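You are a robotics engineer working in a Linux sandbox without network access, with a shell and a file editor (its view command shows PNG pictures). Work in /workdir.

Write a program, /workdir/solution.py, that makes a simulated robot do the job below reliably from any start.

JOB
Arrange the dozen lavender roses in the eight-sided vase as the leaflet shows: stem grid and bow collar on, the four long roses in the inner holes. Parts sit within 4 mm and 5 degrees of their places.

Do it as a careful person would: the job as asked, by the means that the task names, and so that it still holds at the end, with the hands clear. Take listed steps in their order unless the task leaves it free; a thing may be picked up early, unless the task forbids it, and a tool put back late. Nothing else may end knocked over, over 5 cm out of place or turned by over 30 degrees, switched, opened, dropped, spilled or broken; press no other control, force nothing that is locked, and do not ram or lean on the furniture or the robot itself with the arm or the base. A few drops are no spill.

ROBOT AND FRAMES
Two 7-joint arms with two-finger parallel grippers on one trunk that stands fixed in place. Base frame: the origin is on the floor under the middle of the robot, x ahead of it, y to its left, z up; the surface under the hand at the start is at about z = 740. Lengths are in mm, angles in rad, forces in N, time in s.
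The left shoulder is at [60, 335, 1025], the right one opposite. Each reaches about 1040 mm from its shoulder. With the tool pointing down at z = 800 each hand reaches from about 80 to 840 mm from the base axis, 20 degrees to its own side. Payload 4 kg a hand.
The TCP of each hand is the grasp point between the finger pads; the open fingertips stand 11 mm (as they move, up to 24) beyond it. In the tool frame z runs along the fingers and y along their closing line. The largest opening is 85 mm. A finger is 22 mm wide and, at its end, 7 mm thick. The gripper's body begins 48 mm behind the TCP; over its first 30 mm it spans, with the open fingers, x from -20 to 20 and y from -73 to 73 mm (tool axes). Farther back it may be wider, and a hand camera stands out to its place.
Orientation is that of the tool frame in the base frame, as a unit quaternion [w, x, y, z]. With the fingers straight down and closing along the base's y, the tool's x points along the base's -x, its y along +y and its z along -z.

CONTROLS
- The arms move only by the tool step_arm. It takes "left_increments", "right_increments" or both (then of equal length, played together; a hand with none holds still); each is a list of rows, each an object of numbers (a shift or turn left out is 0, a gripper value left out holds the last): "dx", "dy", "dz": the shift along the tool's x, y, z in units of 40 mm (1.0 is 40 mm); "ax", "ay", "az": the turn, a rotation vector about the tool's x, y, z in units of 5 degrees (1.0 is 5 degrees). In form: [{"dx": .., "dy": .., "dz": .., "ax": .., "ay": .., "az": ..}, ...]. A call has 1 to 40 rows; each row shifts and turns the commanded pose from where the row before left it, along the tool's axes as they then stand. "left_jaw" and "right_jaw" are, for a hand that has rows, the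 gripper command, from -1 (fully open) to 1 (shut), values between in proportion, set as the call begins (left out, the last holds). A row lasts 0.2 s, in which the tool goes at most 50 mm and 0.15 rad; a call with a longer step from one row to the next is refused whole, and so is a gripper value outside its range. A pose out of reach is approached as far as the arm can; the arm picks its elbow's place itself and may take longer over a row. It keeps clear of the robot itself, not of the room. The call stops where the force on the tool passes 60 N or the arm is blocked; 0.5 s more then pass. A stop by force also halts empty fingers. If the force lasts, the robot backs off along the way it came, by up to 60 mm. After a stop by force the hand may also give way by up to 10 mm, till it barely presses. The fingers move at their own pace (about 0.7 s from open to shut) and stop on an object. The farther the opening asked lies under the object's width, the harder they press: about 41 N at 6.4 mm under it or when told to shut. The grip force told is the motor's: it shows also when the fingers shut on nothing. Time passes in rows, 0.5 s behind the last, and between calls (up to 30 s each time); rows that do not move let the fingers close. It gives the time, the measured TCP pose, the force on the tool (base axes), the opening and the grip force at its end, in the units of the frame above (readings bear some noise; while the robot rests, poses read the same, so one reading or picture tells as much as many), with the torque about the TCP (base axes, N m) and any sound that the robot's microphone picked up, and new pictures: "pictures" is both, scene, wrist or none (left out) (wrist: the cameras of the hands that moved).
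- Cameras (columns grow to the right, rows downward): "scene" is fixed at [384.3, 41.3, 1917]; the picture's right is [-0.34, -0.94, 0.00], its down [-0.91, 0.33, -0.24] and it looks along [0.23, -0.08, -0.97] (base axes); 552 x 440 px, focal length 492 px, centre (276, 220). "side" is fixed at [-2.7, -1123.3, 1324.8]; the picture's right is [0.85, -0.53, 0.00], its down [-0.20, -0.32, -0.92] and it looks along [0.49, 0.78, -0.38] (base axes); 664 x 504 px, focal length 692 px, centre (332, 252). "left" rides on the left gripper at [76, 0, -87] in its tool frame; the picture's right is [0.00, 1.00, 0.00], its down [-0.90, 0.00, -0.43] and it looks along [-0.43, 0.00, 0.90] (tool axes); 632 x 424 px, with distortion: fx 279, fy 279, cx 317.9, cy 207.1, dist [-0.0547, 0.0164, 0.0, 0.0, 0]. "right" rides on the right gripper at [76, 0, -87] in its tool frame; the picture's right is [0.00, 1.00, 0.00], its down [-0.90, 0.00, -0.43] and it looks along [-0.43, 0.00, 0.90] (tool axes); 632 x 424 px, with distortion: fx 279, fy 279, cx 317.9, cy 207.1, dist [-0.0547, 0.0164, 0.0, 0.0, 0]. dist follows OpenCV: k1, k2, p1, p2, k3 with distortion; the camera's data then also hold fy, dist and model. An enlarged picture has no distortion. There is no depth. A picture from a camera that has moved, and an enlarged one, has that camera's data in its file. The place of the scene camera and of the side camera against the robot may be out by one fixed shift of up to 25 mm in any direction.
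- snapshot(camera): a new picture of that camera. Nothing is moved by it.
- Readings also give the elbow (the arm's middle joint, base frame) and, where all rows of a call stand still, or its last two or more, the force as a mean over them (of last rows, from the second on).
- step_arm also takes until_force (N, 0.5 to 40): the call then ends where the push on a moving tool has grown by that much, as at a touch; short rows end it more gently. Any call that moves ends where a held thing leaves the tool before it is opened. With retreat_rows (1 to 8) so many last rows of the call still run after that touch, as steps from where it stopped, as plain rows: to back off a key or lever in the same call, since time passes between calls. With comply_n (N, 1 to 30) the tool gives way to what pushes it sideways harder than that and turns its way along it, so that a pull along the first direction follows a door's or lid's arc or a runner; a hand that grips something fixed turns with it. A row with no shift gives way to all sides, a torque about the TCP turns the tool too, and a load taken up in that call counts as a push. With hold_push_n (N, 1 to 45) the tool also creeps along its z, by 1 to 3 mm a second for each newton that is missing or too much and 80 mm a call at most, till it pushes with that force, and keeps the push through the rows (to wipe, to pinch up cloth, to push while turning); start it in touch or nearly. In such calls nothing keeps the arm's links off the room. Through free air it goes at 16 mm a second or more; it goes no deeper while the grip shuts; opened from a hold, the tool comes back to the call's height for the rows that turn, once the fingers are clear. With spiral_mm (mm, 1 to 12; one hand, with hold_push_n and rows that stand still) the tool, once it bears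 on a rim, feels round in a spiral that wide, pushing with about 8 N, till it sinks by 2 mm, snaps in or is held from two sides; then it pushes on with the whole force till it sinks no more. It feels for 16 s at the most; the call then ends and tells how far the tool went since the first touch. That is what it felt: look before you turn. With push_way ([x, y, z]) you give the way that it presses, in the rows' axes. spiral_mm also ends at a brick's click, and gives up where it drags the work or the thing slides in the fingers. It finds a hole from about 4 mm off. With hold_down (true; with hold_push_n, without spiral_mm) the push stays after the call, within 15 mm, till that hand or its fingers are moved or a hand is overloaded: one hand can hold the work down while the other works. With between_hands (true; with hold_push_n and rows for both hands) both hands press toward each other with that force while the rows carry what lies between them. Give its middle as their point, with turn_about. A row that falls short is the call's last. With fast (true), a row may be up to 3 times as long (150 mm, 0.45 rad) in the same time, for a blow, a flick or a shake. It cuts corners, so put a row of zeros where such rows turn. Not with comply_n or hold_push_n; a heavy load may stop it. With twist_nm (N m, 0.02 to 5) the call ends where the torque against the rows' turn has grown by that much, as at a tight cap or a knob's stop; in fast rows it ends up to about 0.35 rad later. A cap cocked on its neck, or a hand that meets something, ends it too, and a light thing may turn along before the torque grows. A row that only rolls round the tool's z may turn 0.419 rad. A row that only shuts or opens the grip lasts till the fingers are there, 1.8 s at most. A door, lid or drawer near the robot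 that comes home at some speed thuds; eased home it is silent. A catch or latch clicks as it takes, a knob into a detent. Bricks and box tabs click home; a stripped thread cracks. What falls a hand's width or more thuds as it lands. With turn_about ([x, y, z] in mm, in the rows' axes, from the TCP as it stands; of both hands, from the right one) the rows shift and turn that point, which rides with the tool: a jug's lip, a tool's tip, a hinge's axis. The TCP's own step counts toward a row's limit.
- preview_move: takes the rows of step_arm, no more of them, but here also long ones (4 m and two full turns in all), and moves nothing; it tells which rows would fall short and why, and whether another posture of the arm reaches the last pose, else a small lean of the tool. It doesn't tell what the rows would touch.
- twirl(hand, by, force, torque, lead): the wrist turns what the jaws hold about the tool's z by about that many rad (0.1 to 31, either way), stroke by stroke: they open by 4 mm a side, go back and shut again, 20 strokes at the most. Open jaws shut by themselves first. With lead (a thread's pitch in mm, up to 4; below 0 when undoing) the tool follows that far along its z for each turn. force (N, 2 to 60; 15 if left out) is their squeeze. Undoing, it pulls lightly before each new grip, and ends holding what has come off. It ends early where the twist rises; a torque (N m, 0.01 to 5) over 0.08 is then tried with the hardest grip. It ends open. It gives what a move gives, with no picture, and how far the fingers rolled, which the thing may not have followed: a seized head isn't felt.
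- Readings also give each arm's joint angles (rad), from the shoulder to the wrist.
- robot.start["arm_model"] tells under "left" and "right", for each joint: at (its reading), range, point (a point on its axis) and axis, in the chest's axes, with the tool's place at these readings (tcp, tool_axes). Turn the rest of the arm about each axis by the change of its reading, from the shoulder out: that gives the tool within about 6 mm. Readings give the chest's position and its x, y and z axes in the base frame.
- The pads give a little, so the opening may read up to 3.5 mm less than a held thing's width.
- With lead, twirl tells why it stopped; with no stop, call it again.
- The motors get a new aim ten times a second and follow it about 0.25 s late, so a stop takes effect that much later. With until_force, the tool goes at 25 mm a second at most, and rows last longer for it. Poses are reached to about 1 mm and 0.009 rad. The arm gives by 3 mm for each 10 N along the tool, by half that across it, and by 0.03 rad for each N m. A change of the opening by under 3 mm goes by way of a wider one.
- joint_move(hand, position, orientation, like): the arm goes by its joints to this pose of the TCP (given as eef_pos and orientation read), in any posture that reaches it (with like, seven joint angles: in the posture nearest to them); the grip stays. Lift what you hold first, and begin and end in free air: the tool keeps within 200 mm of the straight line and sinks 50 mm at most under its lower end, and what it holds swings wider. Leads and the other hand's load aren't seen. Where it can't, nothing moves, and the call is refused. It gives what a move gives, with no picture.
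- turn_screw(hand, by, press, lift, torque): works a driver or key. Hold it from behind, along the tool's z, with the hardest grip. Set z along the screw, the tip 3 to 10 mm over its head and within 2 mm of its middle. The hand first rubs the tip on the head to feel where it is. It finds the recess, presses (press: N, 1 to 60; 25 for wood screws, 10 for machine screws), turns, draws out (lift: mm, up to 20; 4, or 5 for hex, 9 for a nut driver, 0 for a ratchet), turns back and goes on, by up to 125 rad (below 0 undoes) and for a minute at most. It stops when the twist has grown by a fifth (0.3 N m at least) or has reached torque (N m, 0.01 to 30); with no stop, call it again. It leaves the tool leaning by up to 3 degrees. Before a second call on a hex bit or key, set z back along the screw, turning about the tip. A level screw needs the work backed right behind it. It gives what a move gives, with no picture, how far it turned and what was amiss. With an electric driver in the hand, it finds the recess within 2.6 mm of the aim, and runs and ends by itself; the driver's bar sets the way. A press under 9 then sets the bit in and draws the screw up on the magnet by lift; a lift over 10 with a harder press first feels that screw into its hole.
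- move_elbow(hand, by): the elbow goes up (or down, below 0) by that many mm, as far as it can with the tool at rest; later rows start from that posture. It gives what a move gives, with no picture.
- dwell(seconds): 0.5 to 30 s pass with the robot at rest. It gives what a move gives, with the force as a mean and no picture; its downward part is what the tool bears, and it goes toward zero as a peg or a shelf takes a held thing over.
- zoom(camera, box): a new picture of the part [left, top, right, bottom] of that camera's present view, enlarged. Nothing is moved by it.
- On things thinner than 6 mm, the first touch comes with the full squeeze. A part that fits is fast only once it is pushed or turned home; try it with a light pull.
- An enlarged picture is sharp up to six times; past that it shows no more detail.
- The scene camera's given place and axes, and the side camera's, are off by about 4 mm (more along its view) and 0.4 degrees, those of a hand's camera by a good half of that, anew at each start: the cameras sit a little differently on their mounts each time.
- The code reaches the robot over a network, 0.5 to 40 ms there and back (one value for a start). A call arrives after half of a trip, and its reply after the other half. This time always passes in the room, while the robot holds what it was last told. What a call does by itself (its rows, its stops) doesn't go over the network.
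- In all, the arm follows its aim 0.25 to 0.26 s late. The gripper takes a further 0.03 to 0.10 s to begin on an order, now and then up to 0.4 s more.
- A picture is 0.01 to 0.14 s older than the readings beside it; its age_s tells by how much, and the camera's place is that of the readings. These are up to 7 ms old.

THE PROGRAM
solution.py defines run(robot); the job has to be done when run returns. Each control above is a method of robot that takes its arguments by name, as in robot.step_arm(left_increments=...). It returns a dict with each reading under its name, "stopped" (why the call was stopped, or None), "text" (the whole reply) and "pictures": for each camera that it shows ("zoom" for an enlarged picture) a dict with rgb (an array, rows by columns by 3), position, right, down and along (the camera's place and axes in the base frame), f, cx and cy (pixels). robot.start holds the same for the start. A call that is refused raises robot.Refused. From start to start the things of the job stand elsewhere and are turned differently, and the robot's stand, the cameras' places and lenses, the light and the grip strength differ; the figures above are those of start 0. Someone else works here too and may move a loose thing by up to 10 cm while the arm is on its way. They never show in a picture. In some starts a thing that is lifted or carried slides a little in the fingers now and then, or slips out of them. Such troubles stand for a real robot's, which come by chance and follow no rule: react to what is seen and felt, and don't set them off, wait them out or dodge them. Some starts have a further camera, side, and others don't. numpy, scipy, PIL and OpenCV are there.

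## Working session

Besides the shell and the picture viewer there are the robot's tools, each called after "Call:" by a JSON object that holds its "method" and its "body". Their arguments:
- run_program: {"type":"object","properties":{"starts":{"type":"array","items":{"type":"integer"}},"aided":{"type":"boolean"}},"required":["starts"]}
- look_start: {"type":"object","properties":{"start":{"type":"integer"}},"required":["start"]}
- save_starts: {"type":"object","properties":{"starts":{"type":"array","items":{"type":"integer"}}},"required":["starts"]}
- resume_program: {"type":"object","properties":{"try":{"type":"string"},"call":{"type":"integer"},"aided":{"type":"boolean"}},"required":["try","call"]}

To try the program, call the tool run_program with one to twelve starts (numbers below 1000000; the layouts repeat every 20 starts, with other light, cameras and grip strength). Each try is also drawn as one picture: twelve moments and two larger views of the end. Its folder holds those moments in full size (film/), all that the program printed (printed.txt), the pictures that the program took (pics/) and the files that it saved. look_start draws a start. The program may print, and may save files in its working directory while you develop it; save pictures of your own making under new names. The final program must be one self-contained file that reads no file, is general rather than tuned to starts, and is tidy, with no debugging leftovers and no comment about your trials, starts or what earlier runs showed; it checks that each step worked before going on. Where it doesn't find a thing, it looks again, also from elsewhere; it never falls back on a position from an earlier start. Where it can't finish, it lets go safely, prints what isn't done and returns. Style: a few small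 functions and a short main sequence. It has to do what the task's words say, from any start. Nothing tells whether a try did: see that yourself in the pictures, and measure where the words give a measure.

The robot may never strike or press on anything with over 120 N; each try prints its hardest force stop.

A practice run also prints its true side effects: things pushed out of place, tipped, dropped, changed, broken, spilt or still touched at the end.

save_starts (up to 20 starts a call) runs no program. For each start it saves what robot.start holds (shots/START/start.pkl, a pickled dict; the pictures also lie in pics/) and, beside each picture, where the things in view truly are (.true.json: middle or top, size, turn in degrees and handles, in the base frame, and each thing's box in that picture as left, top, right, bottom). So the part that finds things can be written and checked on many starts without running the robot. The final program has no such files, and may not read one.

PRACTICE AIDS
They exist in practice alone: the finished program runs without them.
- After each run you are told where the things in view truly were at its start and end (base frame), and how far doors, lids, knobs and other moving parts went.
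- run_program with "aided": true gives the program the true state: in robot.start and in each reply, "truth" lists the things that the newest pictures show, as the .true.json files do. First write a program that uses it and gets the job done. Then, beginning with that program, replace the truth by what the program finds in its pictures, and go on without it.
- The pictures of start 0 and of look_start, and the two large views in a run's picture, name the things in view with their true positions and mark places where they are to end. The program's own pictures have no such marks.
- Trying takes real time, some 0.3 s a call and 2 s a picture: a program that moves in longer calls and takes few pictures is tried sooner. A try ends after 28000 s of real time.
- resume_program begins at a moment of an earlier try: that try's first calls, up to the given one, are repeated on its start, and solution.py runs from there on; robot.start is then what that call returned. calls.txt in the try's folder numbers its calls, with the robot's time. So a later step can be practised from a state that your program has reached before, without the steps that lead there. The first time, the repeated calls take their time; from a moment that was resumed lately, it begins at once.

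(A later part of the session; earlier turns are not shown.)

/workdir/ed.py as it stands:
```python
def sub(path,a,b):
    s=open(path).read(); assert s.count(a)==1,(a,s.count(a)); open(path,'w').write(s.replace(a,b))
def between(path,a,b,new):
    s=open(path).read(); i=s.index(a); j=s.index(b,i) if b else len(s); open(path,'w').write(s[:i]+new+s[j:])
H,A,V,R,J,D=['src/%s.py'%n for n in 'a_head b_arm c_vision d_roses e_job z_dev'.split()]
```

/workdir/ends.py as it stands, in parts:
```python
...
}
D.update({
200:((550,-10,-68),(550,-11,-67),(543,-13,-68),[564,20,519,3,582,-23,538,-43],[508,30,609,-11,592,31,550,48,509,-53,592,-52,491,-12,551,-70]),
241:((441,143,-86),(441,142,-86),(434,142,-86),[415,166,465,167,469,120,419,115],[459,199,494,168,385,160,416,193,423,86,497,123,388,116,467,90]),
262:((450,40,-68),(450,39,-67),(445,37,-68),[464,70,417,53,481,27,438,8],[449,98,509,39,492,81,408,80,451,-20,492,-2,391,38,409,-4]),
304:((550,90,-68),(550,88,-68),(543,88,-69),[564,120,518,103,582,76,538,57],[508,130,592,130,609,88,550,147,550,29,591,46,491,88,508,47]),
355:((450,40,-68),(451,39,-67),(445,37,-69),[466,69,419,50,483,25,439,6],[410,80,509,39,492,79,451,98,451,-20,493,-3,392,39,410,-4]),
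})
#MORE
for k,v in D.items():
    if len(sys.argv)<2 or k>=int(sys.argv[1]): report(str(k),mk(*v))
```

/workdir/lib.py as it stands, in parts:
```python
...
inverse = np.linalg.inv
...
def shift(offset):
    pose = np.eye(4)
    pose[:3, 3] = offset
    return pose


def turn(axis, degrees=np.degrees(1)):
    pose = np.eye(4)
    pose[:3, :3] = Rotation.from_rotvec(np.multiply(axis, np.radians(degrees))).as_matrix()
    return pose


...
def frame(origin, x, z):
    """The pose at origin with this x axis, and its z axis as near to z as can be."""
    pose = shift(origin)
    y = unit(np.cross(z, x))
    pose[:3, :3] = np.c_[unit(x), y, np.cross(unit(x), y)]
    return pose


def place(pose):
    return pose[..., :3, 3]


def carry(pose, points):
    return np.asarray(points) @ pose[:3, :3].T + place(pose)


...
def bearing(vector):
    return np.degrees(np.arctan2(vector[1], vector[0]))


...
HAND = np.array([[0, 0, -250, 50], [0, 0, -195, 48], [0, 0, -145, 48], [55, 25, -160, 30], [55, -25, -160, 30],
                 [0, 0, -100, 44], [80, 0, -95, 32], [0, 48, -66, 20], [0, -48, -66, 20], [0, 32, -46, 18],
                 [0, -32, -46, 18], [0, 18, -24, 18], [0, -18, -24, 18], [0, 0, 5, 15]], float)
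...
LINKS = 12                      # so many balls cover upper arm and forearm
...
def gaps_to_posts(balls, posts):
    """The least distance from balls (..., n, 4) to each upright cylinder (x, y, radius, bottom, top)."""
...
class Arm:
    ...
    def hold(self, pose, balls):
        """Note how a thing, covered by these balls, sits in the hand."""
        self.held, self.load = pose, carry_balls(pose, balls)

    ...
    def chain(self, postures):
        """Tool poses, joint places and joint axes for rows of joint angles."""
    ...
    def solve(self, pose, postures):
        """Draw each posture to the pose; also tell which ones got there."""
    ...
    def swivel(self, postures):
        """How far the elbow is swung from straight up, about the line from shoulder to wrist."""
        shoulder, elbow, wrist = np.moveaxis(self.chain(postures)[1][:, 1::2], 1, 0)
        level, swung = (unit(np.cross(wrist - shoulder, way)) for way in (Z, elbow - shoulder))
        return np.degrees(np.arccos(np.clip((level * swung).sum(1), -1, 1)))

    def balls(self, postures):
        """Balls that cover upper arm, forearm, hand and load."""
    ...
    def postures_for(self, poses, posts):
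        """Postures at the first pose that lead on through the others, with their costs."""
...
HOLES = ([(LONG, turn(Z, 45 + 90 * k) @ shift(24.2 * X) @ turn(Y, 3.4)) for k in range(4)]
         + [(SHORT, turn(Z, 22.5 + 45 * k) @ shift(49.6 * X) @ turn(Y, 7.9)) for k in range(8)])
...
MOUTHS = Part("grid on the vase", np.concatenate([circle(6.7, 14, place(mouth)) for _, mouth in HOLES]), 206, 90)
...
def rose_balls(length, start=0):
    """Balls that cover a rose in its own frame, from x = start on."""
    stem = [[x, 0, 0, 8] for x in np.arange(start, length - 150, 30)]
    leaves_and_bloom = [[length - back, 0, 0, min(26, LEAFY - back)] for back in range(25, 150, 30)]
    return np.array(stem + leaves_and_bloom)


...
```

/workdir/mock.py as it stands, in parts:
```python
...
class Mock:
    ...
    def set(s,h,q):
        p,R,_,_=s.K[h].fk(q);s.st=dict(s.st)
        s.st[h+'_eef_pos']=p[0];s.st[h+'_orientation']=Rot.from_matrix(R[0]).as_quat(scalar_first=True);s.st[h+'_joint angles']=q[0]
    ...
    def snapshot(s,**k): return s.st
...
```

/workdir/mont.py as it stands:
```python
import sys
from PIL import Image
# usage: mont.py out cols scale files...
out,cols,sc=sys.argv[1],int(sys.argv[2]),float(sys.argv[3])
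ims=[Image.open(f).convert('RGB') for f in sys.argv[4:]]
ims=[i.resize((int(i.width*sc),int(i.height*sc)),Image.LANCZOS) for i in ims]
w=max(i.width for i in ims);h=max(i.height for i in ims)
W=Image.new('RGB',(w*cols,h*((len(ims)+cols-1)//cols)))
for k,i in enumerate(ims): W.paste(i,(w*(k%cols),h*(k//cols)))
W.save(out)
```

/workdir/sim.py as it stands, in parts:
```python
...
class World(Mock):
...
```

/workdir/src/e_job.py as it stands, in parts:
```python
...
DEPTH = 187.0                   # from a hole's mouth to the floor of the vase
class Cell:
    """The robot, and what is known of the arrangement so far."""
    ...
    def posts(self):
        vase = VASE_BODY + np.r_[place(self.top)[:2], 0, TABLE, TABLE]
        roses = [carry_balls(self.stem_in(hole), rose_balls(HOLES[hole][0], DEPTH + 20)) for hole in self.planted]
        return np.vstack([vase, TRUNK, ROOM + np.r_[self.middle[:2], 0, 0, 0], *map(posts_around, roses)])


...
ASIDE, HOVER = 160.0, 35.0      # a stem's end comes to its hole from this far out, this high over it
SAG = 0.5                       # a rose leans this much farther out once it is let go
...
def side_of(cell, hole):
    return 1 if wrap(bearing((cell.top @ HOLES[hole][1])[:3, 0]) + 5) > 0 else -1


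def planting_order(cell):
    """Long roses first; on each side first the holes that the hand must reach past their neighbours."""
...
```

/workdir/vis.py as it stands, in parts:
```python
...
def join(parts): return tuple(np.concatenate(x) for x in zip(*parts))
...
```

```bash
cd /workdir && python3 - <<'E'
from ed import *
sub('ends.py','#MORE','''D.update({
406:((450,40,-68),(451,41,-68),(445,37,-68),[463,70,418,54,482,27,438,7],[411,84,510,42,492,83,452,100,451,-18,492,-2,392,40,409,0]),
427:((450,40,-68),(451,39,-68),(444,37,-67),[464,71,419,54,483,26,437,8],[409,81,509,39,493,81,451,98,451,-20,492,-2,392,39,409,-2]),
449:((500,40,-67),(500,39,-67),(494,36,-68),[513,71,468,53,532,26,486,8],[457,80,558,39,542,80,500,98,501,-20,541,-3,441,39,458,-3]),
470:((500,-10,-68),(501,-12,-68),(494,-13,-67),[514,20,470,2,533,-26,486,-44],[459,30,560,-11,543,30,502,47,501,-71,543,-53,442,-12,459,-53]),
493:((450,40,-68),(450,40,-68),(443,38,-69),[464,73,418,54,482,28,436,7],[408,82,509,41,492,82,450,99,450,-19,492,-1,391,40,408,0]),
516:((500,-10,-68),(499,-10,-68),(493,-13,-66),[512,21,467,4,531,-25,485,-44],[458,32,558,-10,541,31,499,49,499,-69,541,-52,440,-10,458,-51]),
579:((450,-10,-68),(451,-9,-68),(443,-12,-69),[464,22,418,2,481,-23,437,-43],[409,32,510,-10,493,32,452,49,451,-68,493,-51,392,-8,409,-51]),
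594:((450,40,-68),(450,40,-68),(443,36,-66),[464,71,418,53,482,29,435,9],[409,82,509,40,492,81,450,99,449,-19,491,-2,391,41,408,-1]),
603:((500,90,-68),(500,90,-66),(493,87,-66),[512,122,468,103,532,76,487,58],[457,131,557,91,540,132,499,149,501,31,542,49,441,89,459,47]),
611:((455,40,-79),(455,40,-79),(449,38,-78),[426,58,473,68,484,21,436,12],[466,98,505,72,397,50,422,89,445,-18,406,7,513,28,488,-9]),
})
#MORE''')
E
python3 ends.py 400; sed -n 285,303p runs/036_start558/calls.txt
```

```text
406          grid 1.4 -0.5deg  collar 1.1 -0.5deg  long 1.2 1.3 2.0 0.8  short 2.3 2.9 3.6 0.1 0.9 1.0 1.5 2.9
427          grid 1.4 -0.5deg  collar 0.5 +0.5deg  long 1.1 1.1 0.8 2.1  short 2.1 1.0 0.1 1.0 1.1 2.3 1.5 1.5
449          grid 1.0 +0.5deg  collar 1.5 -0.5deg  long 0.2 0.8 1.3 1.3  short 1.4 0.1 2.3 1.5 2.3 2.3 2.1 1.0
470          grid 2.2 -0.5deg  collar 0.5 +0.5deg  long 1.6 1.5 3.0 3.5  short 2.3 2.2 0.9 2.0 2.1 3.3 2.9 2.3
493          grid 0.0 -0.5deg  collar 1.1 -1.5deg  long 2.1 1.3 2.1 1.2  short 1.5 1.1 1.5 1.1 1.4 1.1 1.1 1.5
516          grid 1.0 -0.5deg  collar 1.1 +1.5deg  long 1.0 2.1 3.5 2.1  short 0.1 1.5 1.5 2.1 1.1 1.5 1.1 0.1
579          grid 1.4 -0.5deg  collar 1.1 -1.5deg  long 1.3 1.2 1.8 0.2  short 2.3 2.3 1.1 2.0 0.1 1.0 2.1 2.1
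594          grid 0.0 -0.5deg  collar 1.8 +1.5deg  long 1.1 0.8 2.1 2.1  short 1.1 1.1 1.1 1.5 1.1 1.5 1.1 1.1
603          grid 0.0 +1.5deg  collar 1.1 +1.5deg  long 1.2 0.8 0.8 1.3  short 1.4 1.5 2.1 1.5 2.1 1.5 1.1 1.3
611          grid 0.0 +0.0deg  collar 0.8 +1.0deg  long 0.9 1.3 0.1 1.0  short 1.7 1.4 1.3 2.0 1.3 2.0 1.3 1.3
285 520.5 s joint_move
286 523.3 s joint_move
287 526.0 s joint_move
288 526.0 s zoom
289 526.3 s zoom
290 528.7 s step_arm
291 528.7 s zoom
292 530.2 s step_arm
293 531.3 s step_arm
294 533.0 s step_arm
295 541.5 s step_arm
296 542.4 s step_arm
297 543.8 s step_arm
298 545.1 s joint_move
299 545.1 s zoom
300 577.1 s joint_move
301 580.7 s joint_move
302 584.1 s joint_move
303 587.6 s joint_move
```

View /workdir/runs/036_start558/film.png

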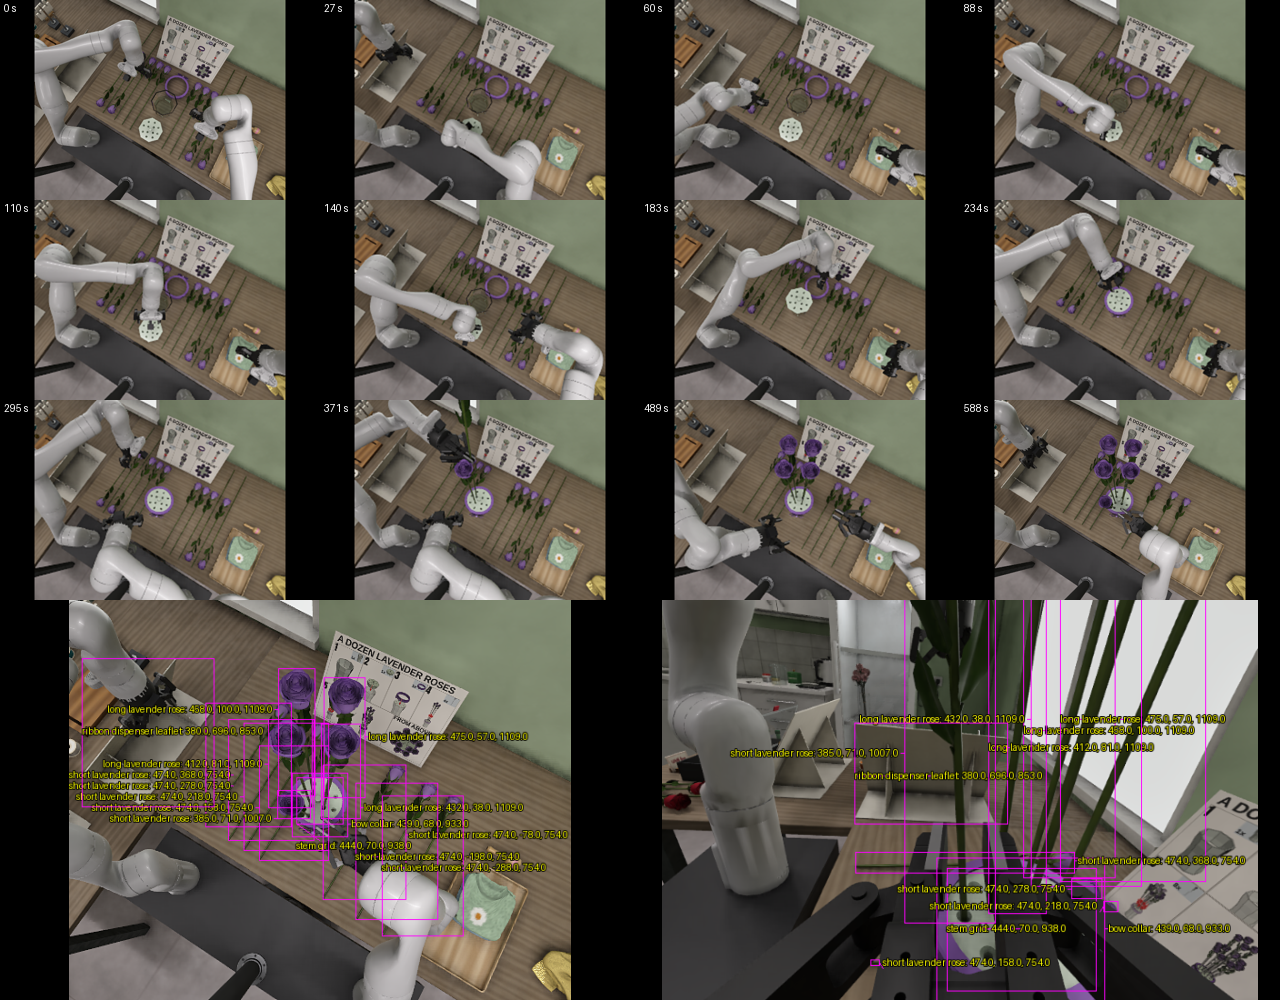

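View /workdir/runs/036_start537/film.png

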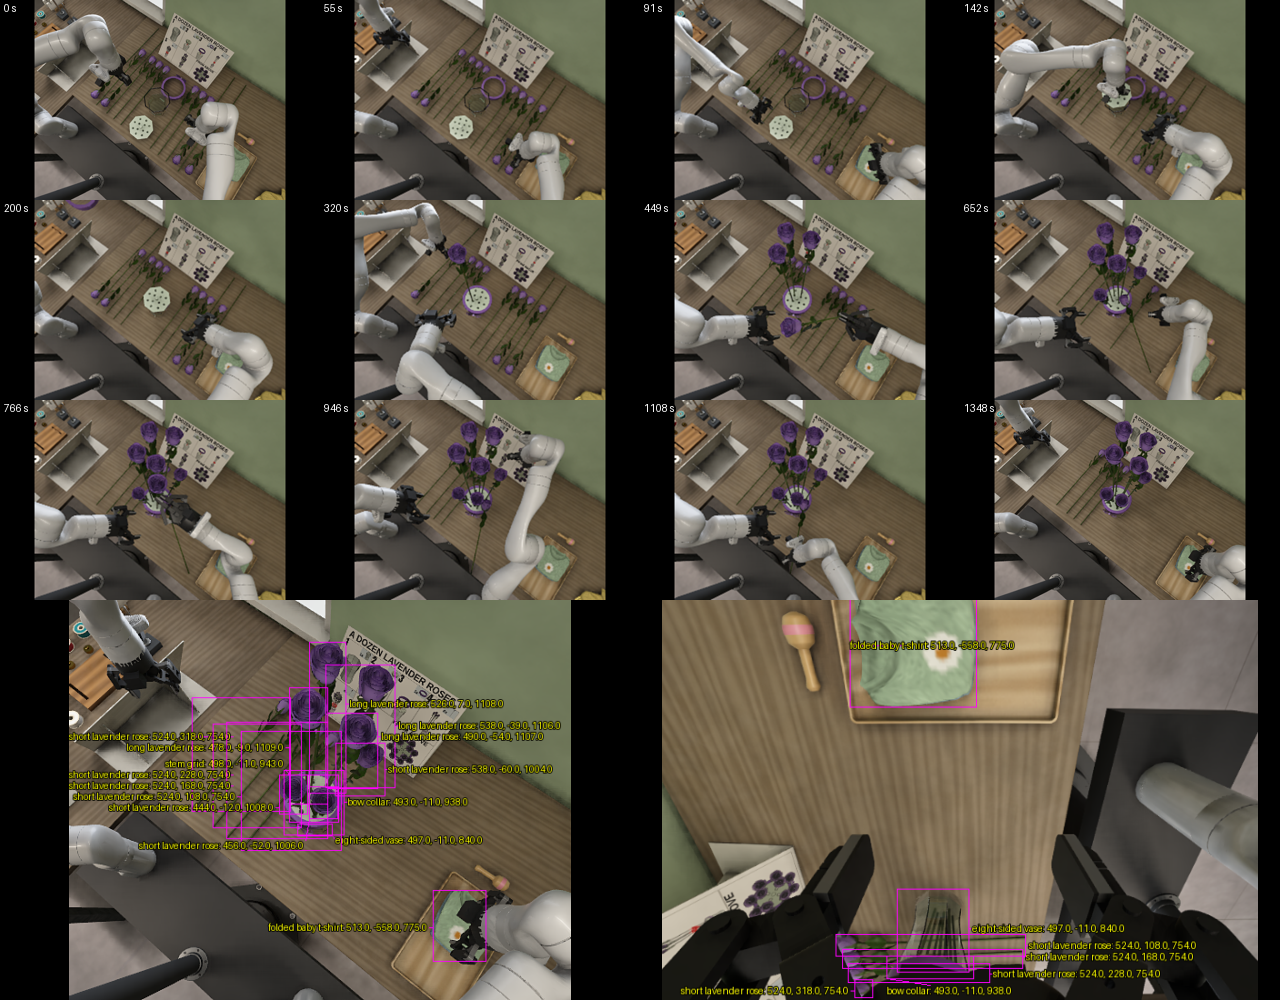

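```bash
cd /workdir && cat mock.py; cat > t39.py <<'E'
from sim import *
def go(a):
    n,dx,dy=a; W=World(n,0); c=W.cell=lib.Cell(W); c.top=shift([dx,dy,6])@W.P['vase']; c.crown=MOUTHS
    order=planting_order(c); out=[f'layout {a}']
    for k in (4,5,8):
      hole=order[k]; c.planted=set(order[:k]); arm=c.arms[side_of(c,hole)]; length,mouth=HOLES[hole]
      arm.hold(frame([-305,0,12],X,-Z),rose_balls(length))
      def stem(top,height,o): return top@mouth@turn(Y,-SAG)@frame(height*Z,Z,o@(top@mouth)[:3,:3])
      s=''
      for heading in arm.side*np.arange(55,140,7):
        o=carry(turn(Z,heading),X); poses=[stem(c.top,h,o)@inverse(arm.held) for h in np.linspace(HOVER,-DEPTH,5)]
        P=[shift(ASIDE*o)@poses[0]]+poses
        r=[arm.postures_for(P+ex,c.posts()) for ex in ([],[shift(160*o)@poses[-1]],[shift(120*o+40*Z)@poses[-1]],[shift(160*o+80*Z)@poses[-1]])]
        if r[0]: s+=f' {heading}:'+'/'.join(f'{x[0][0]:.1f}' if x else '-' for x in r)
      out.append(f' k{k} b{bearing((c.top@mouth)[:,0]):.0f}'+s)
    return '\n'.join(out)
from multiprocessing import Pool
with Pool(maxtasksperchild=1) as p:
    for r in p.imap(go,[(18,-5,30),(12,0,0),(12,-50,-50),(1,0,0),(4,0,0)]): print(r,flush=True)
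E
python3 t39.py
```

```text
import pickle,numpy as np
from kin import *
class Mock:
    class Refused(Exception): pass
    def __init__(s,n):
        s.start=pickle.load(open(f'shots/{n}/start.pkl','rb'));s.start['truth']=[]
        s.K={h:Kin(s.start,h) for h in('left','right')};s.st=dict(s.start)
    def set(s,h,q):
        p,R,_,_=s.K[h].fk(q);s.st=dict(s.st)
        s.st[h+'_eef_pos']=p[0];s.st[h+'_orientation']=Rot.from_matrix(R[0]).as_quat(scalar_first=True);s.st[h+'_joint angles']=q[0]
    def joint_move(s,hand,position,orientation,like):
        q=np.array([like])
        s.st['time']=round(s.st['time']+np.abs(q[0]-s.st[hand+'_joint angles']).max()*3+.6,1);s.set(hand,q);return s.st
    def step_arm(s,**k):
        for h in s.K:
            for r in k.get(h+'_increments',[]):
                q=np.array(s.st[h+'_joint angles']);p,R,_,_=s.K[h].fk(q)
                v=np.array([r.get(a,0) for a in('dx','dy','dz','ax','ay','az')])
                P=np.eye(4);P[:3,3]=p[0]+R[0]@v[:3]*40;P[:3,:3]=R[0]@Rot.from_rotvec(np.radians(v[3:]*5)).as_matrix();q,ok=s.cell.arms[1 if h=='left' else -1].solve(P,q[None]);s.set(h,q);s.st['time']=round(s.st['time']+.2,1)
        return s.st
    def snapshot(s,**k): return s.st
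    zoom=snapshot
layout (18, -5, 30)
 k4 b180 -97:11.8/25.8/25.7/25.2
 k5 b-46 -62:3.0/3.1/2.9/3.1 -69:1.3/1.3/1.3/1.3 -76:1.1/1.1/1.1/1.1 -83:1.1/1.1/1.1/1.1 -90:1.2/1.2/1.2/1.2 -97:1.8/1.6/1.5/1.5 -104:3.2/3.9/3.5/3.4 -111:5.1/22.9/6.4/6.3 -118:8.6/-/-/-
 k8 b-1 69:6.6/-/8.1/7.3 76:6.1/7.7/6.1/6.1 83:7.1/-/7.1/7.1
layout (12, 0, 0)
 k4 b180 -97:15.9/16.5/16.6/16.1
 k5 b-46 -69:2.4/2.4/2.4/2.4 -76:1.1/1.1/1.1/1.2 -83:0.9/0.9/1.0/0.9 -90:1.0/1.0/1.0/1.0 -97:1.2/1.2/1.2/1.2 -104:2.2/2.2/2.4/2.3 -111:5.4/6.0/6.0/5.7 -118:8.9/-/-/9.9
 k8 b-1 69:5.0/5.4/5.0/5.0 76:5.5/6.1/5.5/5.5 83:7.0/7.9/7.0/7.0
layout (12, -50, -50)
 k4 b180
 k5 b-46 -69:2.4/2.4/2.4/2.4 -76:1.3/1.3/1.3/1.4 -83:1.0/1.0/1.0/1.0 -90:1.0/1.0/1.0/1.0 -97:1.2/1.2/1.2/1.2 -104:2.9/2.9/2.9/2.9 -111:10.2/10.9/11.0/10.6
 k8 b-1 62:3.4/3.4/3.4/3.4 69:4.0/4.0/4.0/4.0 76:5.4/5.4/5.4/5.4 83:7.0/7.0/7.0/7.0
layout (1, 0, 0)
 k4 b-19 -62:2.8/2.7/2.7/2.7 -69:1.7/1.7/1.7/1.7 -76:2.6/2.6/2.6/2.6 -83:3.6/3.6/3.6/3.6 -90:4.8/4.8/4.8/4.8 -97:6.1/6.1/6.1/6.1 -104:7.4/7.9/7.5/7.5
 k5 b-154 -69:6.8/6.8/6.8/6.8 -76:5.8/5.8/5.8/5.8 -83:5.5/5.6/5.5/5.6 -90:6.9/16.5/8.2/8.2 -97:7.1/26.4/26.8/9.5 -104:8.2/-/-/-
 k8 b26 76:4.6/-/5.1/5.1 83:4.2/-/4.3/4.2 90:4.4/-/4.5/4.4 97:5.5/-/5.5/5.5 104:6.6/8.3/6.6/6.6 111:7.9/8.7/7.9/7.9
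layout (4, 0, 0)
 k4 b180 -97:8.8/9.9/9.2/9.2 -104:8.0/23.4/8.2/8.4 -111:6.3/-/8.1/8.4 -118:6.8/-/-/-
 k5 b-46 -76:1.5/1.5/1.5/1.5 -83:1.0/1.0/1.0/1.0 -90:0.9/0.9/0.9/0.9 -97:1.1/1.1/1.1/1.1 -104:2.0/2.0/2.0/2.0 -111:3.7/3.7/3.7/3.8 -118:5.5/6.2/5.7/5.8 -125:7.0/-/8.3/8.7 -132:8.9/-/-/-
 k8 b-1 83:8.9/9.8/8.9/8.9
```

```bash
cd /workdir && awk 'NR>=295{printf "%s", (NR%10==5? "\n" NR "@" int($2) " ":"") substr($4,1,2) sprintf("%.0f ",$2-p)} {p=$2}' runs/036_start537/calls.txt | sed 's/st/./g;s/jo/j/g;s/zo0/Z/g;s/sn0/S/g'; echo; ls runs/036_start537/pics | grep png | tail -n +70 | sed 's/.png//' | tr '\n' ' '
```

```text
295@530 j2 .1 S j2 j4 j3 .1 .1 S .1 
305@546 .2 .1 .1 .2 Z j4 j2 j2 j3 Z 
315@561 Z .2 Z .1 .1 .2 .8 .1 .2 Z 
325@582 j3 j3 .1 S j2 j4 j3 .1 .1 S 
335@599 .1 .2 .1 .1 .2 Z j3 j2 j2 .2 
345@614 .1 j3 j2 .2 S j2 j4 j2 .1 .1 
355@632 S .1 .2 .1 .1 .2 Z .1 .6 .2 
365@650 .2 j2 j4 .1 S j2 j4 j2 .1 .1 
375@668 S .1 .2 .1 .1 .2 Z .1 .6 .1 
385@683 .2 j3 j3 .1 S j2 j4 j3 .1 .1 
395@701 S .1 .2 .1 .1 .1 j2 j3 .1 S 
405@715 j1 j4 .1 .1 S .1 .2 .1 .1 .2 
415@728 Z j3 j3 .2 .2 Z j3 j2 j2 j2 
425@749 j2 Z j2 j2 j3 j2 j2 Z Z .2 
435@764 Z .1 .1 .2 .8 .1 .2 Z j4 .1 
445@785 S j3 j4 j4 j4 j2 S j4 S j3 
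455@810 S j3 j2 S j4 j3 j3 S j4 j3 
465@833 j3 j3 j8 S j1 j4 j2 .1 .1 S 
475@854 .1 j3 j1 .1 S j4 j2 j2 j3 S 
485@875 j4 S j3 S j4 j3 j2 S j3 j3 
495@895 j3 S j4 j3 j2 j8 j2 S j2 j3 
505@922 j3 S j4 S j3 S j4 j2 S j2 
515@940 j2 j2 S j4 j2 j7 S j4 j3 j3 
525@970 j4 S j4 S j2 S j4 j4 S j4 
535@991 j3 j3 S j4 j3 j3 j2 j7 j3 j2 
545@1018 S j2 j3 j2 S j4 S j3 S j3 
555@1038 j2 S j5 j3 j3 S j3 j2 j10 j2 
565@1064 S j3 j3 j4 j4 j3 S j4 j4 j4 
575@1096 j3 j4 j2 .1 .2 j3 j2 j2 j2 .1 
585@1116 S j3 j3 j3 S j3 j2 j4 j2 .1 
595@1139 .1 j3 j4 j2 j2 .1 S j2 j2 j3 
605@1159 S j3 j2 S j4 S j4 j2 S j2 
615@1179 j3 j3 S j3 j2 j14 j2 j2 S j3 
625@1213 j4 j4 j4 j3 j3 S j4 S j3 S 
635@1238 j4 j3 S j3 j2 j2 S j4 j3 j3 
645@1264 j3 j2 j19 S j2 j3 j3 S j3 S 
655@1299 j4 S j3 j2 S j4 j3 S j3 j2 
665@1333 j16 j4 j4 j4 j4 
291_zoom 298_zoom 303_right 309_right 315_zoom 323_zoom 324_zoom 326_zoom 334_zoom 338_right 344_right 350_zoom 356_zoom 357_zoom 359_zoom 366_zoom 371_right 377_right 383_zoom 393_right 399_right 405_zoom 414_right 420_right 426_zoom 435_right 441_right 450_right 455_right 462_zoom 467_zoom 473_zoom 479_zoom 480_zoom 482_zoom 490_zoom 493_right 499_right 502_right 504_right 507_right 511_right 517_right 524_right 529_right 534_right 536_right 538_right 542_right 547_right 553_right 557_right 559_right 561_right 564_right 568_right 573_right 578_right 580_right 582_right 585_right 589_right 598_right 602_right 604_right 606_right 609_right 613_right 619_right 625_right 640_right 644_right 656_right 660_right 663_right 666_right 669_right 673_right 679_right 686_right 689_right 691_right 694_right 698_right 705_right 709_right 711_right 714_right 717_right 720_right 
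```

```bash
cd /workdir && python3 mont.py /tmp/m.png 4 0.75 runs/036_start537/pics/{371_right,377_right,383_zoom,393_right,399_right,405_zoom,414_right,420_right,426_zoom,435_right,441_right,450_right,455_right,462_zoom,467_zoom,473_zoom,493_right,524_right,529_right,534_right}.png
```

```text
(no output)
```

View /tmp/m.png

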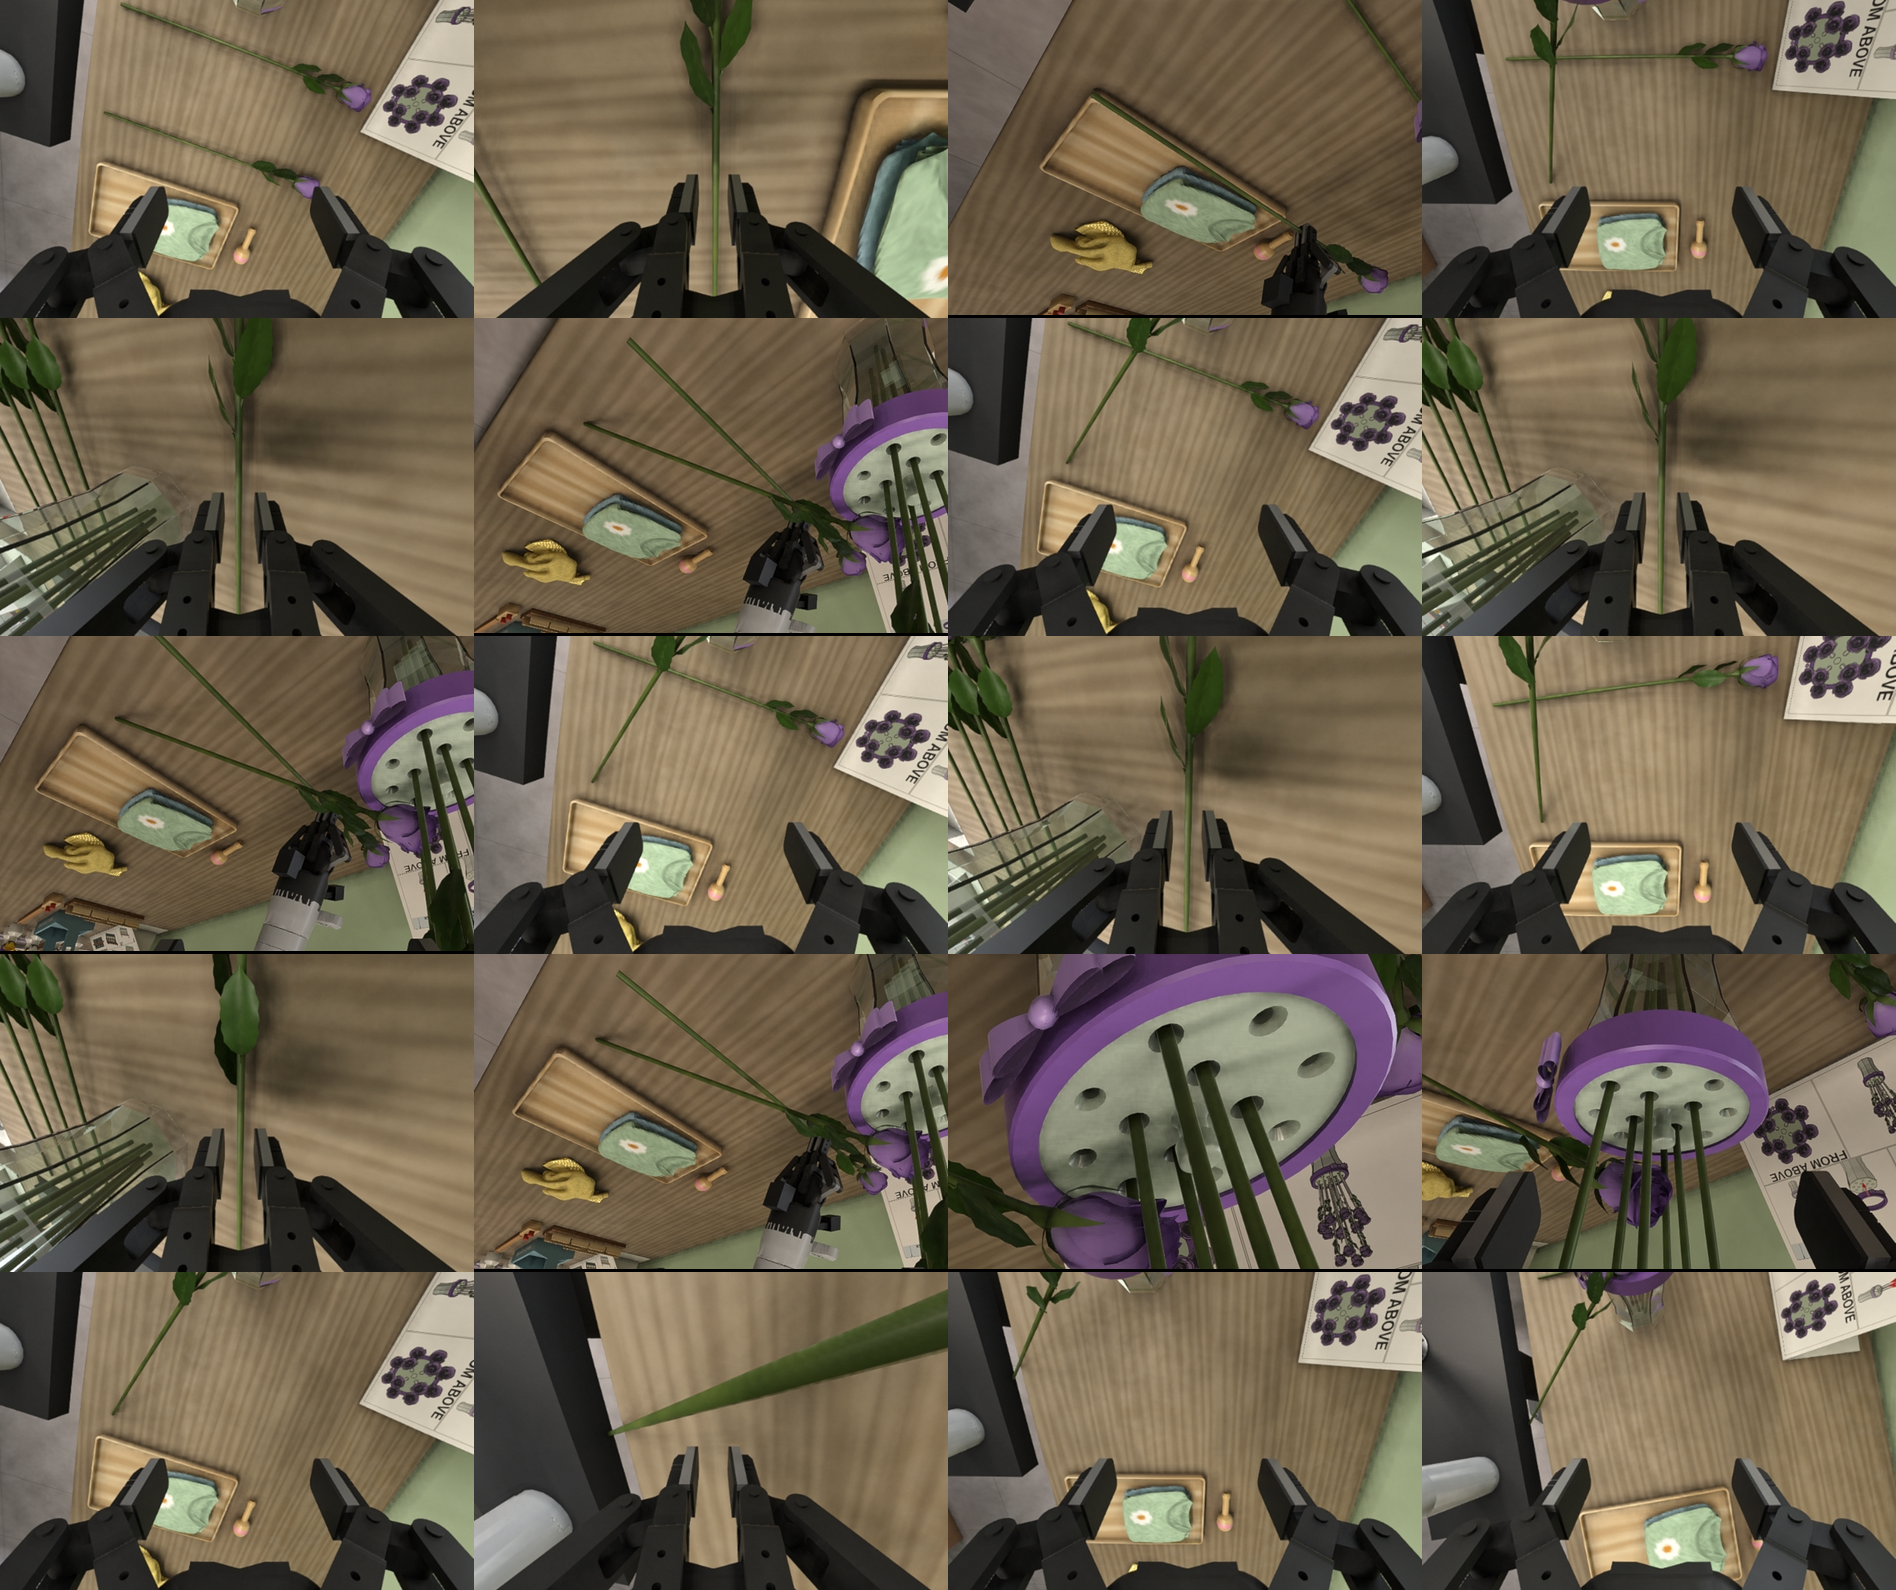

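```bash
cd /workdir && cat > t40.py <<'E'
from sim import *
W=World(18,0); c=W.cell=lib.Cell(W); c.top=shift([-5,30,6])@W.P['vase']; c.crown=MOUTHS
order=planting_order(c); k=4
hole=order[k]; c.planted=set(order[:k]); arm=c.arms[side_of(c,hole)]; length,mouth=HOLES[hole]
print(arm.low,arm.high)
arm.hold(frame([-305,0,12],X,-Z),rose_balls(length))
def stem(top,height,o): return top@mouth@turn(Y,-SAG)@frame(height*Z,Z,o@(top@mouth)[:3,:3])
posts=c.posts()
for heading in (-76,-83,-90,-97,-104):
    o=carry(turn(Z,heading),X); poses=[stem(c.top,h,o)@inverse(arm.held) for h in np.linspace(HOVER,-DEPTH,5)]
    P=[shift(ASIDE*o)@poses[0]]+poses
    r=arm.postures_for(P,posts[:6]); print(heading,[round(x[0],1) for x in r])
    if not r: continue
    q=r[0][1][None]
    for p in P+[shift(d*o)@P[-1] for d in (50,100,160)]:
        q,g=arm.solve(p,q); B=arm.balls(q)[0,2:LINKS+len(HAND)-3]; G=np.array([gaps_to_posts(b[None],posts) for b in B]); i,j=np.unravel_index(G.argmin(),G.shape)
        pts=arm.chain(q)[1][0]
        print('  ',g[0],q[0],'sw%.0f'%arm.swivel(q)[0],'tcp',place(p).round(),'el',pts[3].round(),'wr',pts[5].round(),'gap %.0f ball %d post'%(G.min(),i+2),posts[j].round())
E
python3 t40.py
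cat > solution.py <<'E'
def run(robot):
    s = robot.start
    print({k: s[k] for k in s if k.startswith('right_') or k in ('time', 'stopped')})
    for cam in ('scene', 'left', 'right', 'side'):
        try:
            r = robot.snapshot(camera=cam)
            if cam == 'scene':
                print([(t['name'][:5], t['centre'], t['yaw'], t['tilt']) for t in r['truth']])
        except robot.Refused:
            pass
E
```

```text
[-2.95 -2.1  -2.95  0.13 -2.95 -1.94 -2.95] [2.95 2.1  2.95 2.43 2.95 1.94 2.95]
-76 [np.float64(1.2), np.float64(1.2), np.float64(1.2)]
   True [-0.97  0.73 -1.43  1.67 -0.86  1.25  1.87] sw51 tcp [ 393.  -96. 1284.] el [ 205. -564. 1343.] wr [ 467. -397. 1293.] gap 97 ball 2 post [  60. -330.   55.    0.  980.]
   True [-0.66  0.65 -1.45  1.78 -1.06  0.88  1.98] sw47 tcp [ 354.   59. 1284.] el [ 252. -492. 1362.] wr [ 428. -241. 1293.] gap -16 ball 19 post [ 427.   28.   20. 1292. 1332.]
   True [-0.61  0.76 -1.4   1.86 -1.05  0.81  2.12] sw50 tcp [ 362.   59. 1229.] el [ 288. -502. 1335.] wr [ 435. -241. 1238.] gap -2 ball 19 post [ 429.   32.    8. 1227. 1243.]
   True [-0.56  0.87 -1.34  1.92 -1.04  0.74  2.26] sw53 tcp [ 369.   59. 1173.] el [ 324. -509. 1300.] wr [ 442. -241. 1183.] gap -2 ball 21 post [ 430.   35.    8. 1168. 1184.]
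   True [-0.52  1.   -1.27  1.96 -1.03  0.69  2.39] sw56 tcp [ 376.   59. 1118.] el [ 359. -513. 1259.] wr [ 449. -242. 1128.] gap -4 ball 21 post [ 432.   38.    8. 1108. 1124.]
   True [-0.49  1.12 -1.21  1.97 -0.99  0.65  2.5 ] sw58 tcp [ 383.   59. 1063.] el [ 388. -515. 1213.] wr [ 456. -242. 1073.] gap -4 ball 21 post [ 433.   42.    8. 1048. 1064.]
   True [-0.59  1.09 -1.16  1.95 -0.91  0.78  2.44] sw55 tcp [ 395.   10. 1063.] el [ 362. -544. 1225.] wr [ 469. -290. 1073.] gap 41 ball 21 post [ 432.   40.    8. 1078. 1094.]
   True [-0.68  1.07 -1.12  1.92 -0.82  0.92  2.38] sw53 tcp [ 407.  -38. 1063.] el [ 338. -569. 1233.] wr [ 481. -339. 1073.] gap 74 ball 2 post [  60. -330.   55.    0.  980.]
   True [-0.78  1.06 -1.08  1.85 -0.73  1.08  2.33] sw51 tcp [ 422.  -96. 1063.] el [ 312. -593. 1236.] wr [ 495. -397. 1073.] gap 75 ball 2 post [  60. -330.   55.    0.  980.]
-83 [np.float64(1.4), np.float64(1.6), np.float64(1.6)]
   True [-1.16  0.77 -1.63  1.85 -0.86  1.05  1.87] sw57 tcp [ 373. -100. 1283.] el [ 164. -598. 1332.] wr [ 409. -407. 1288.] gap 95 ball 2 post [  60. -330.   55.    0.  980.]
   True [-0.75  0.7  -1.62  1.9  -1.11  0.64  2.03] sw53 tcp [ 353.   59. 1283.] el [ 247. -521. 1350.] wr [ 390. -248. 1288.] gap -6 ball 19 post [ 427.   28.   20. 1292. 1332.]
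   True [-0.68  0.83 -1.57  1.98 -1.14  0.55  2.21] sw58 tcp [ 360.   59. 1228.] el [ 290. -533. 1314.] wr [ 397. -248. 1233.] gap 7 ball 19 post [ 429.   32.    8. 1227. 1243.]
   True [-0.63  0.97 -1.51  2.05 -1.15  0.47  2.39] sw63 tcp [ 367.   59. 1173.] el [ 332. -541. 1267.] wr [ 404. -248. 1178.] gap 6 ball 21 post [ 430.   35.    8. 1168. 1184.]
   True [-0.58  1.12 -1.45  2.08 -1.15  0.4   2.55] sw67 tcp [ 374.   59. 1118.] el [ 368. -547. 1213.] wr [ 411. -249. 1123.] gap 3 ball 21 post [ 432.   38.    8. 1108. 1124.]
   True [-0.55  1.27 -1.39  2.1  -1.13  0.35  2.68] sw71 tcp [ 382.   59. 1063.] el [ 394. -549. 1157.] wr [ 418. -249. 1068.] gap 3 ball 21 post [ 433.   42.    8. 1048. 1064.]
   True [-0.68  1.18 -1.3   2.1  -1.01  0.53  2.57] sw64 tcp [ 388.    9. 1063.] el [ 356. -580. 1189.] wr [ 425. -298. 1068.] gap 48 ball 21 post [ 432.   40.    8. 1078. 1094.]
   True [-0.79  1.13 -1.24  2.09 -0.91  0.69  2.49] sw60 tcp [ 394.  -41. 1063.] el [ 319. -606. 1209.] wr [ 431. -348. 1068.] gap 70 ball 2 post [  60. -330.   55.    0.  980.]
   True [-0.91  1.09 -1.18  2.04 -0.79  0.88  2.41] sw56 tcp [ 401. -100. 1063.] el [ 279. -630. 1223.] wr [ 438. -407. 1068.] gap 73 ball 2 post [  60. -330.   55.    0.  980.]
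-90 [np.float64(4.8), np.float64(10.1), np.float64(10.1)]
   True [ 0.34  0.07  0.66  2.05 -1.44  1.87  2.26] sw4 tcp [ 352. -101. 1283.] el [  95. -325. 1444.] wr [ 351. -411. 1283.] gap 127 ball 2 post [  60. -330.   55.    0.  980.]
   True [ 0.66  0.07  0.43  2.04 -1.72  1.38  2.25] sw2 tcp [ 352.   59. 1283.] el [  89. -315. 1444.] wr [ 351. -251. 1283.] gap 5 ball 19 post [ 427.   28.   20. 1292. 1332.]
   True [ 0.64  0.18  0.44  2.14 -1.76  1.47  2.43] sw5 tcp [ 359.   59. 1228.] el [ 127. -288. 1438.] wr [ 359. -251. 1228.] gap 17 ball 21 post [ 429.   32.    8. 1227. 1243.]
   True [ 0.61  0.32  0.44  2.2  -1.8   1.57  2.61] sw8 tcp [ 366.   59. 1173.] el [ 175. -258. 1423.] wr [ 366. -251. 1173.] gap 14 ball 21 post [ 430.   35.    8. 1168. 1184.]
   True [ 0.57  0.48  0.43  2.25 -1.82  1.66  2.79] sw11 tcp [ 373.   59. 1118.] el [ 229. -228. 1397.] wr [ 373. -251. 1118.] gap 11 ball 21 post [ 432.   38.    8. 1108. 1124.]
   True [ 0.54  0.65  0.41  2.26 -1.84  1.74  2.95] sw13 tcp [ 380.   59. 1063.] el [ 283. -203. 1358.] wr [ 380. -251. 1063.] gap 10 ball 21 post [ 433.   42.    8. 1048. 1064.]
   False [ 0.46  0.66  0.5   2.29 -1.7   1.85  2.95] sw17 tcp [ 380.    9. 1063.] el [ 296. -221. 1356.] wr [ 380. -301. 1063.] gap 55 ball 21 post [ 432.   40.    8. 1078. 1094.]
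   False [ 0.33  0.67  0.54  2.29 -1.54  1.91  2.95] sw18 tcp [ 380.  -41. 1063.] el [ 311. -251. 1354.] wr [ 380. -351. 1063.] gap 100 ball 2 post [  60. -330.   55.    0.  980.]
   False [ 0.02  0.64  0.36  2.26 -1.35  1.84  2.95] sw11 tcp [ 380. -101. 1063.] el [ 314. -332. 1361.] wr [ 380. -411. 1064.] gap 102 ball 2 post [  60. -330.   55.    0.  980.]
-97 [np.float64(5.6), np.float64(5.6), np.float64(5.7)]
   True [-2.    0.13 -1.75  2.15 -1.41  1.62  2.25] sw9 tcp [ 331. -100. 1283.] el [  28. -368. 1443.] wr [ 293. -407. 1278.] gap 126 ball 2 post [  60. -330.   55.    0.  980.]
   True [-2.   -0.03 -2.22  2.11 -1.79  1.31  2.29] sw4 tcp [ 350.   59. 1283.] el [  53. -307. 1445.] wr [ 313. -248. 1278.] gap 15 ball 19 post [ 427.   28.   20. 1292. 1332.]
   True [-2.07 -0.2  -2.18  2.21 -1.86  1.52  2.44] sw13 tcp [ 357.   59. 1228.] el [  89. -246. 1436.] wr [ 320. -248. 1223.] gap 25 ball 21 post [ 429.   32.    8. 1227. 1243.]
   True [-2.17 -0.39 -2.19  2.28 -1.91  1.72  2.59] sw21 tcp [ 364.   59. 1173.] el [ 139. -187. 1413.] wr [ 327. -248. 1168.] gap 21 ball 21 post [ 430.   35.    8. 1168. 1184.]
   True [-2.27 -0.58 -2.25  2.33 -1.94  1.89  2.74] sw27 tcp [ 372.   59. 1118.] el [ 197. -141. 1375.] wr [ 334. -248. 1113.] gap 19 ball 21 post [ 432.   38.    8. 1108. 1124.]
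   True [-2.42 -0.72 -2.43  2.35 -1.95  1.94  2.93] sw25 tcp [ 379.   59. 1063.] el [ 260. -133. 1339.] wr [ 341. -249. 1058.] gap 17 ball 21 post [ 433.   42.    8. 1048. 1064.]
   False [-2.62 -0.7  -2.47  2.4  -1.75  1.94  2.95] sw23 tcp [ 373.    9. 1063.] el [ 287. -179. 1346.] wr [ 335. -298. 1058.] gap 63 ball 21 post [ 433.   42.    8. 1048. 1064.]
   False [-2.85 -0.67 -2.54  2.43 -1.54  1.94  2.95] sw20 tcp [ 367.  -41. 1063.] el [ 308. -237. 1352.] wr [ 329. -348. 1059.] gap 100 ball 2 post [  60. -330.   55.    0.  980.]
   False [-2.95 -0.67 -2.5   2.42 -1.3   1.94  2.95] sw21 tcp [ 359. -100. 1063.] el [ 315. -265. 1353.] wr [ 325. -384. 1063.] gap 100 ball 2 post [  60. -330.   55.    0.  980.]
-104 []
```

Call:
{"method": "resume_program", "body": {"try": "036_start537", "call": 344, "aided": true}}

```text
start 537: the program ran to its end; ended at 614 s after 4 calls; force stops 0; side effects: none; picture: runs/037_start537/film.png
truly, at the start (base frame, mm): eight-sided vase middle [500.0, -10.0, 840.0], turned -68.0 degrees; stem grid middle [342.0, -10.0, 774.0], turned -68.0 degrees; bow collar middle [680.0, -10.0, 755.0], turned 90.0 degrees; long lavender rose middle [646.0, 362.0, 754.0], turned 180.0 degrees; long lavender rose middle [646.0, 273.0, 754.0], turned 180.0 degrees; long lavender rose middle [646.0, -293.0, 754.0], turned 180.0 degrees; long lavender rose middle [645.0, -382.0, 754.0], turned 180.0 degrees; short lavender rose middle [524.0, 318.0, 754.0], turned 0.0 degrees; short lavender rose middle [524.0, 228.0, 754.0], turned 0.0 degrees; short lavender rose middle [524.0, 168.0, 754.0], turned 0.0 degrees; short lavender rose middle [524.0, 108.0, 754.0], turned 0.0 degrees; short lavender rose middle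 [524.0, -128.0, 754.0], turned 0.0 degrees; short lavender rose middle [524.0, -188.0, 754.0], turned 0.0 degrees; short lavender rose middle [524.0, -248.0, 754.0], turned 0.0 degrees; short lavender rose middle [524.0, -338.0, 754.0], turned 0.0 degrees; folded baby t-shirt middle [513.0, -558.0, 775.0], turned -90.0 degrees
truly, at the end (base frame, mm): eight-sided vase middle [500.0, -10.0, 840.0], turned -68.0 degrees; stem grid middle [500.0, -9.0, 938.0], turned -67.0 degrees; bow collar middle [495.0, -14.0, 933.0], turned -65.0 degrees; long lavender rose middle [513.0, 22.0, 1109.0], turned -103.0 degrees; long lavender rose middle [468.0, 5.0, 1109.0], turned -83.0 degrees; long lavender rose middle [530.0, -24.0, 1109.0], turned 91.0 degrees; long lavender rose middle [487.0, -40.0, 1109.0], turned 76.0 degrees; short lavender rose middle [524.0, 318.0, 754.0], turned 0.0 degrees; short lavender rose middle [524.0, 228.0, 754.0], turned 0.0 degrees; short lavender rose middle [524.0, 168.0, 754.0], turned 0.0 degrees; short lavender rose middle [524.0, 108.0, 754.0], turned 0.0 degrees; short lavender rose middle [524.0, -128.0, 754.0], turned 0.0 degrees; short lavender rose middle [542.0, -47.0, 1007.0], turned 70.0 degrees; short lavender rose middle [441.0, -9.0, 1007.0], turned 84.0 degrees; short lavender rose middle [450.0, -165.0, 957.0], turned 168.0 degrees
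{'stopped': None, 'time': 613.9, 'right_eef_pos': [462.4, -257.2, 1204.2], 'right_orientation': [-0.422, 0.643, 0.429, 0.473], 'right_wrist_force': [-1.0, -0.4, 1.1], 'right_ft_torque': [0.01, 0.02, 0.02], 'right_gripper_width': 0.0, 'right_finger_force': 23.5, 'right_joint angles': [-1.422, 0.674, -1.337, 1.785, -0.791, 1.176, 1.691], 'right_elbow': [86.2, -588.0, 1355.7]}
[('eight', [500.0, -10.0, 840.0], -68.0, 0), ('stem ', [500.0, -9.0, 938.0], -68.0, 0), ('bow c', [495.0, -14.0, 933.0], -66.0, 0), ('long ', [513.0, 22.0, 1109.0], -103.0, 3), ('long ', [468.0, 5.0, 1109.0], -83.0, 3), ('long ', [529.0, -24.0, 1109.0], 91.0, 3), ('long ', [487.0, -40.0, 1109.0], 76.0, 3), ('short', [524.0, 318.0, 754.0], 0.0, 87), ('short', [524.0, 228.0, 754.0], 0.0, 87), ('short', [524.0, 168.0, 754.0], 0.0, 87), ('short', [524.0, 108.0, 754.0], 0.0, 87), ('short', [524.0, -128.0, 754.0], 0.0, 87), ('short', [541.0, -51.0, 1007.0], 98.0, 9), ('short', [441.0, -9.0, 1007.0], 84.0, 8), ('short', [439.0, -205.0, 980.0], -162.0, 25)]
```

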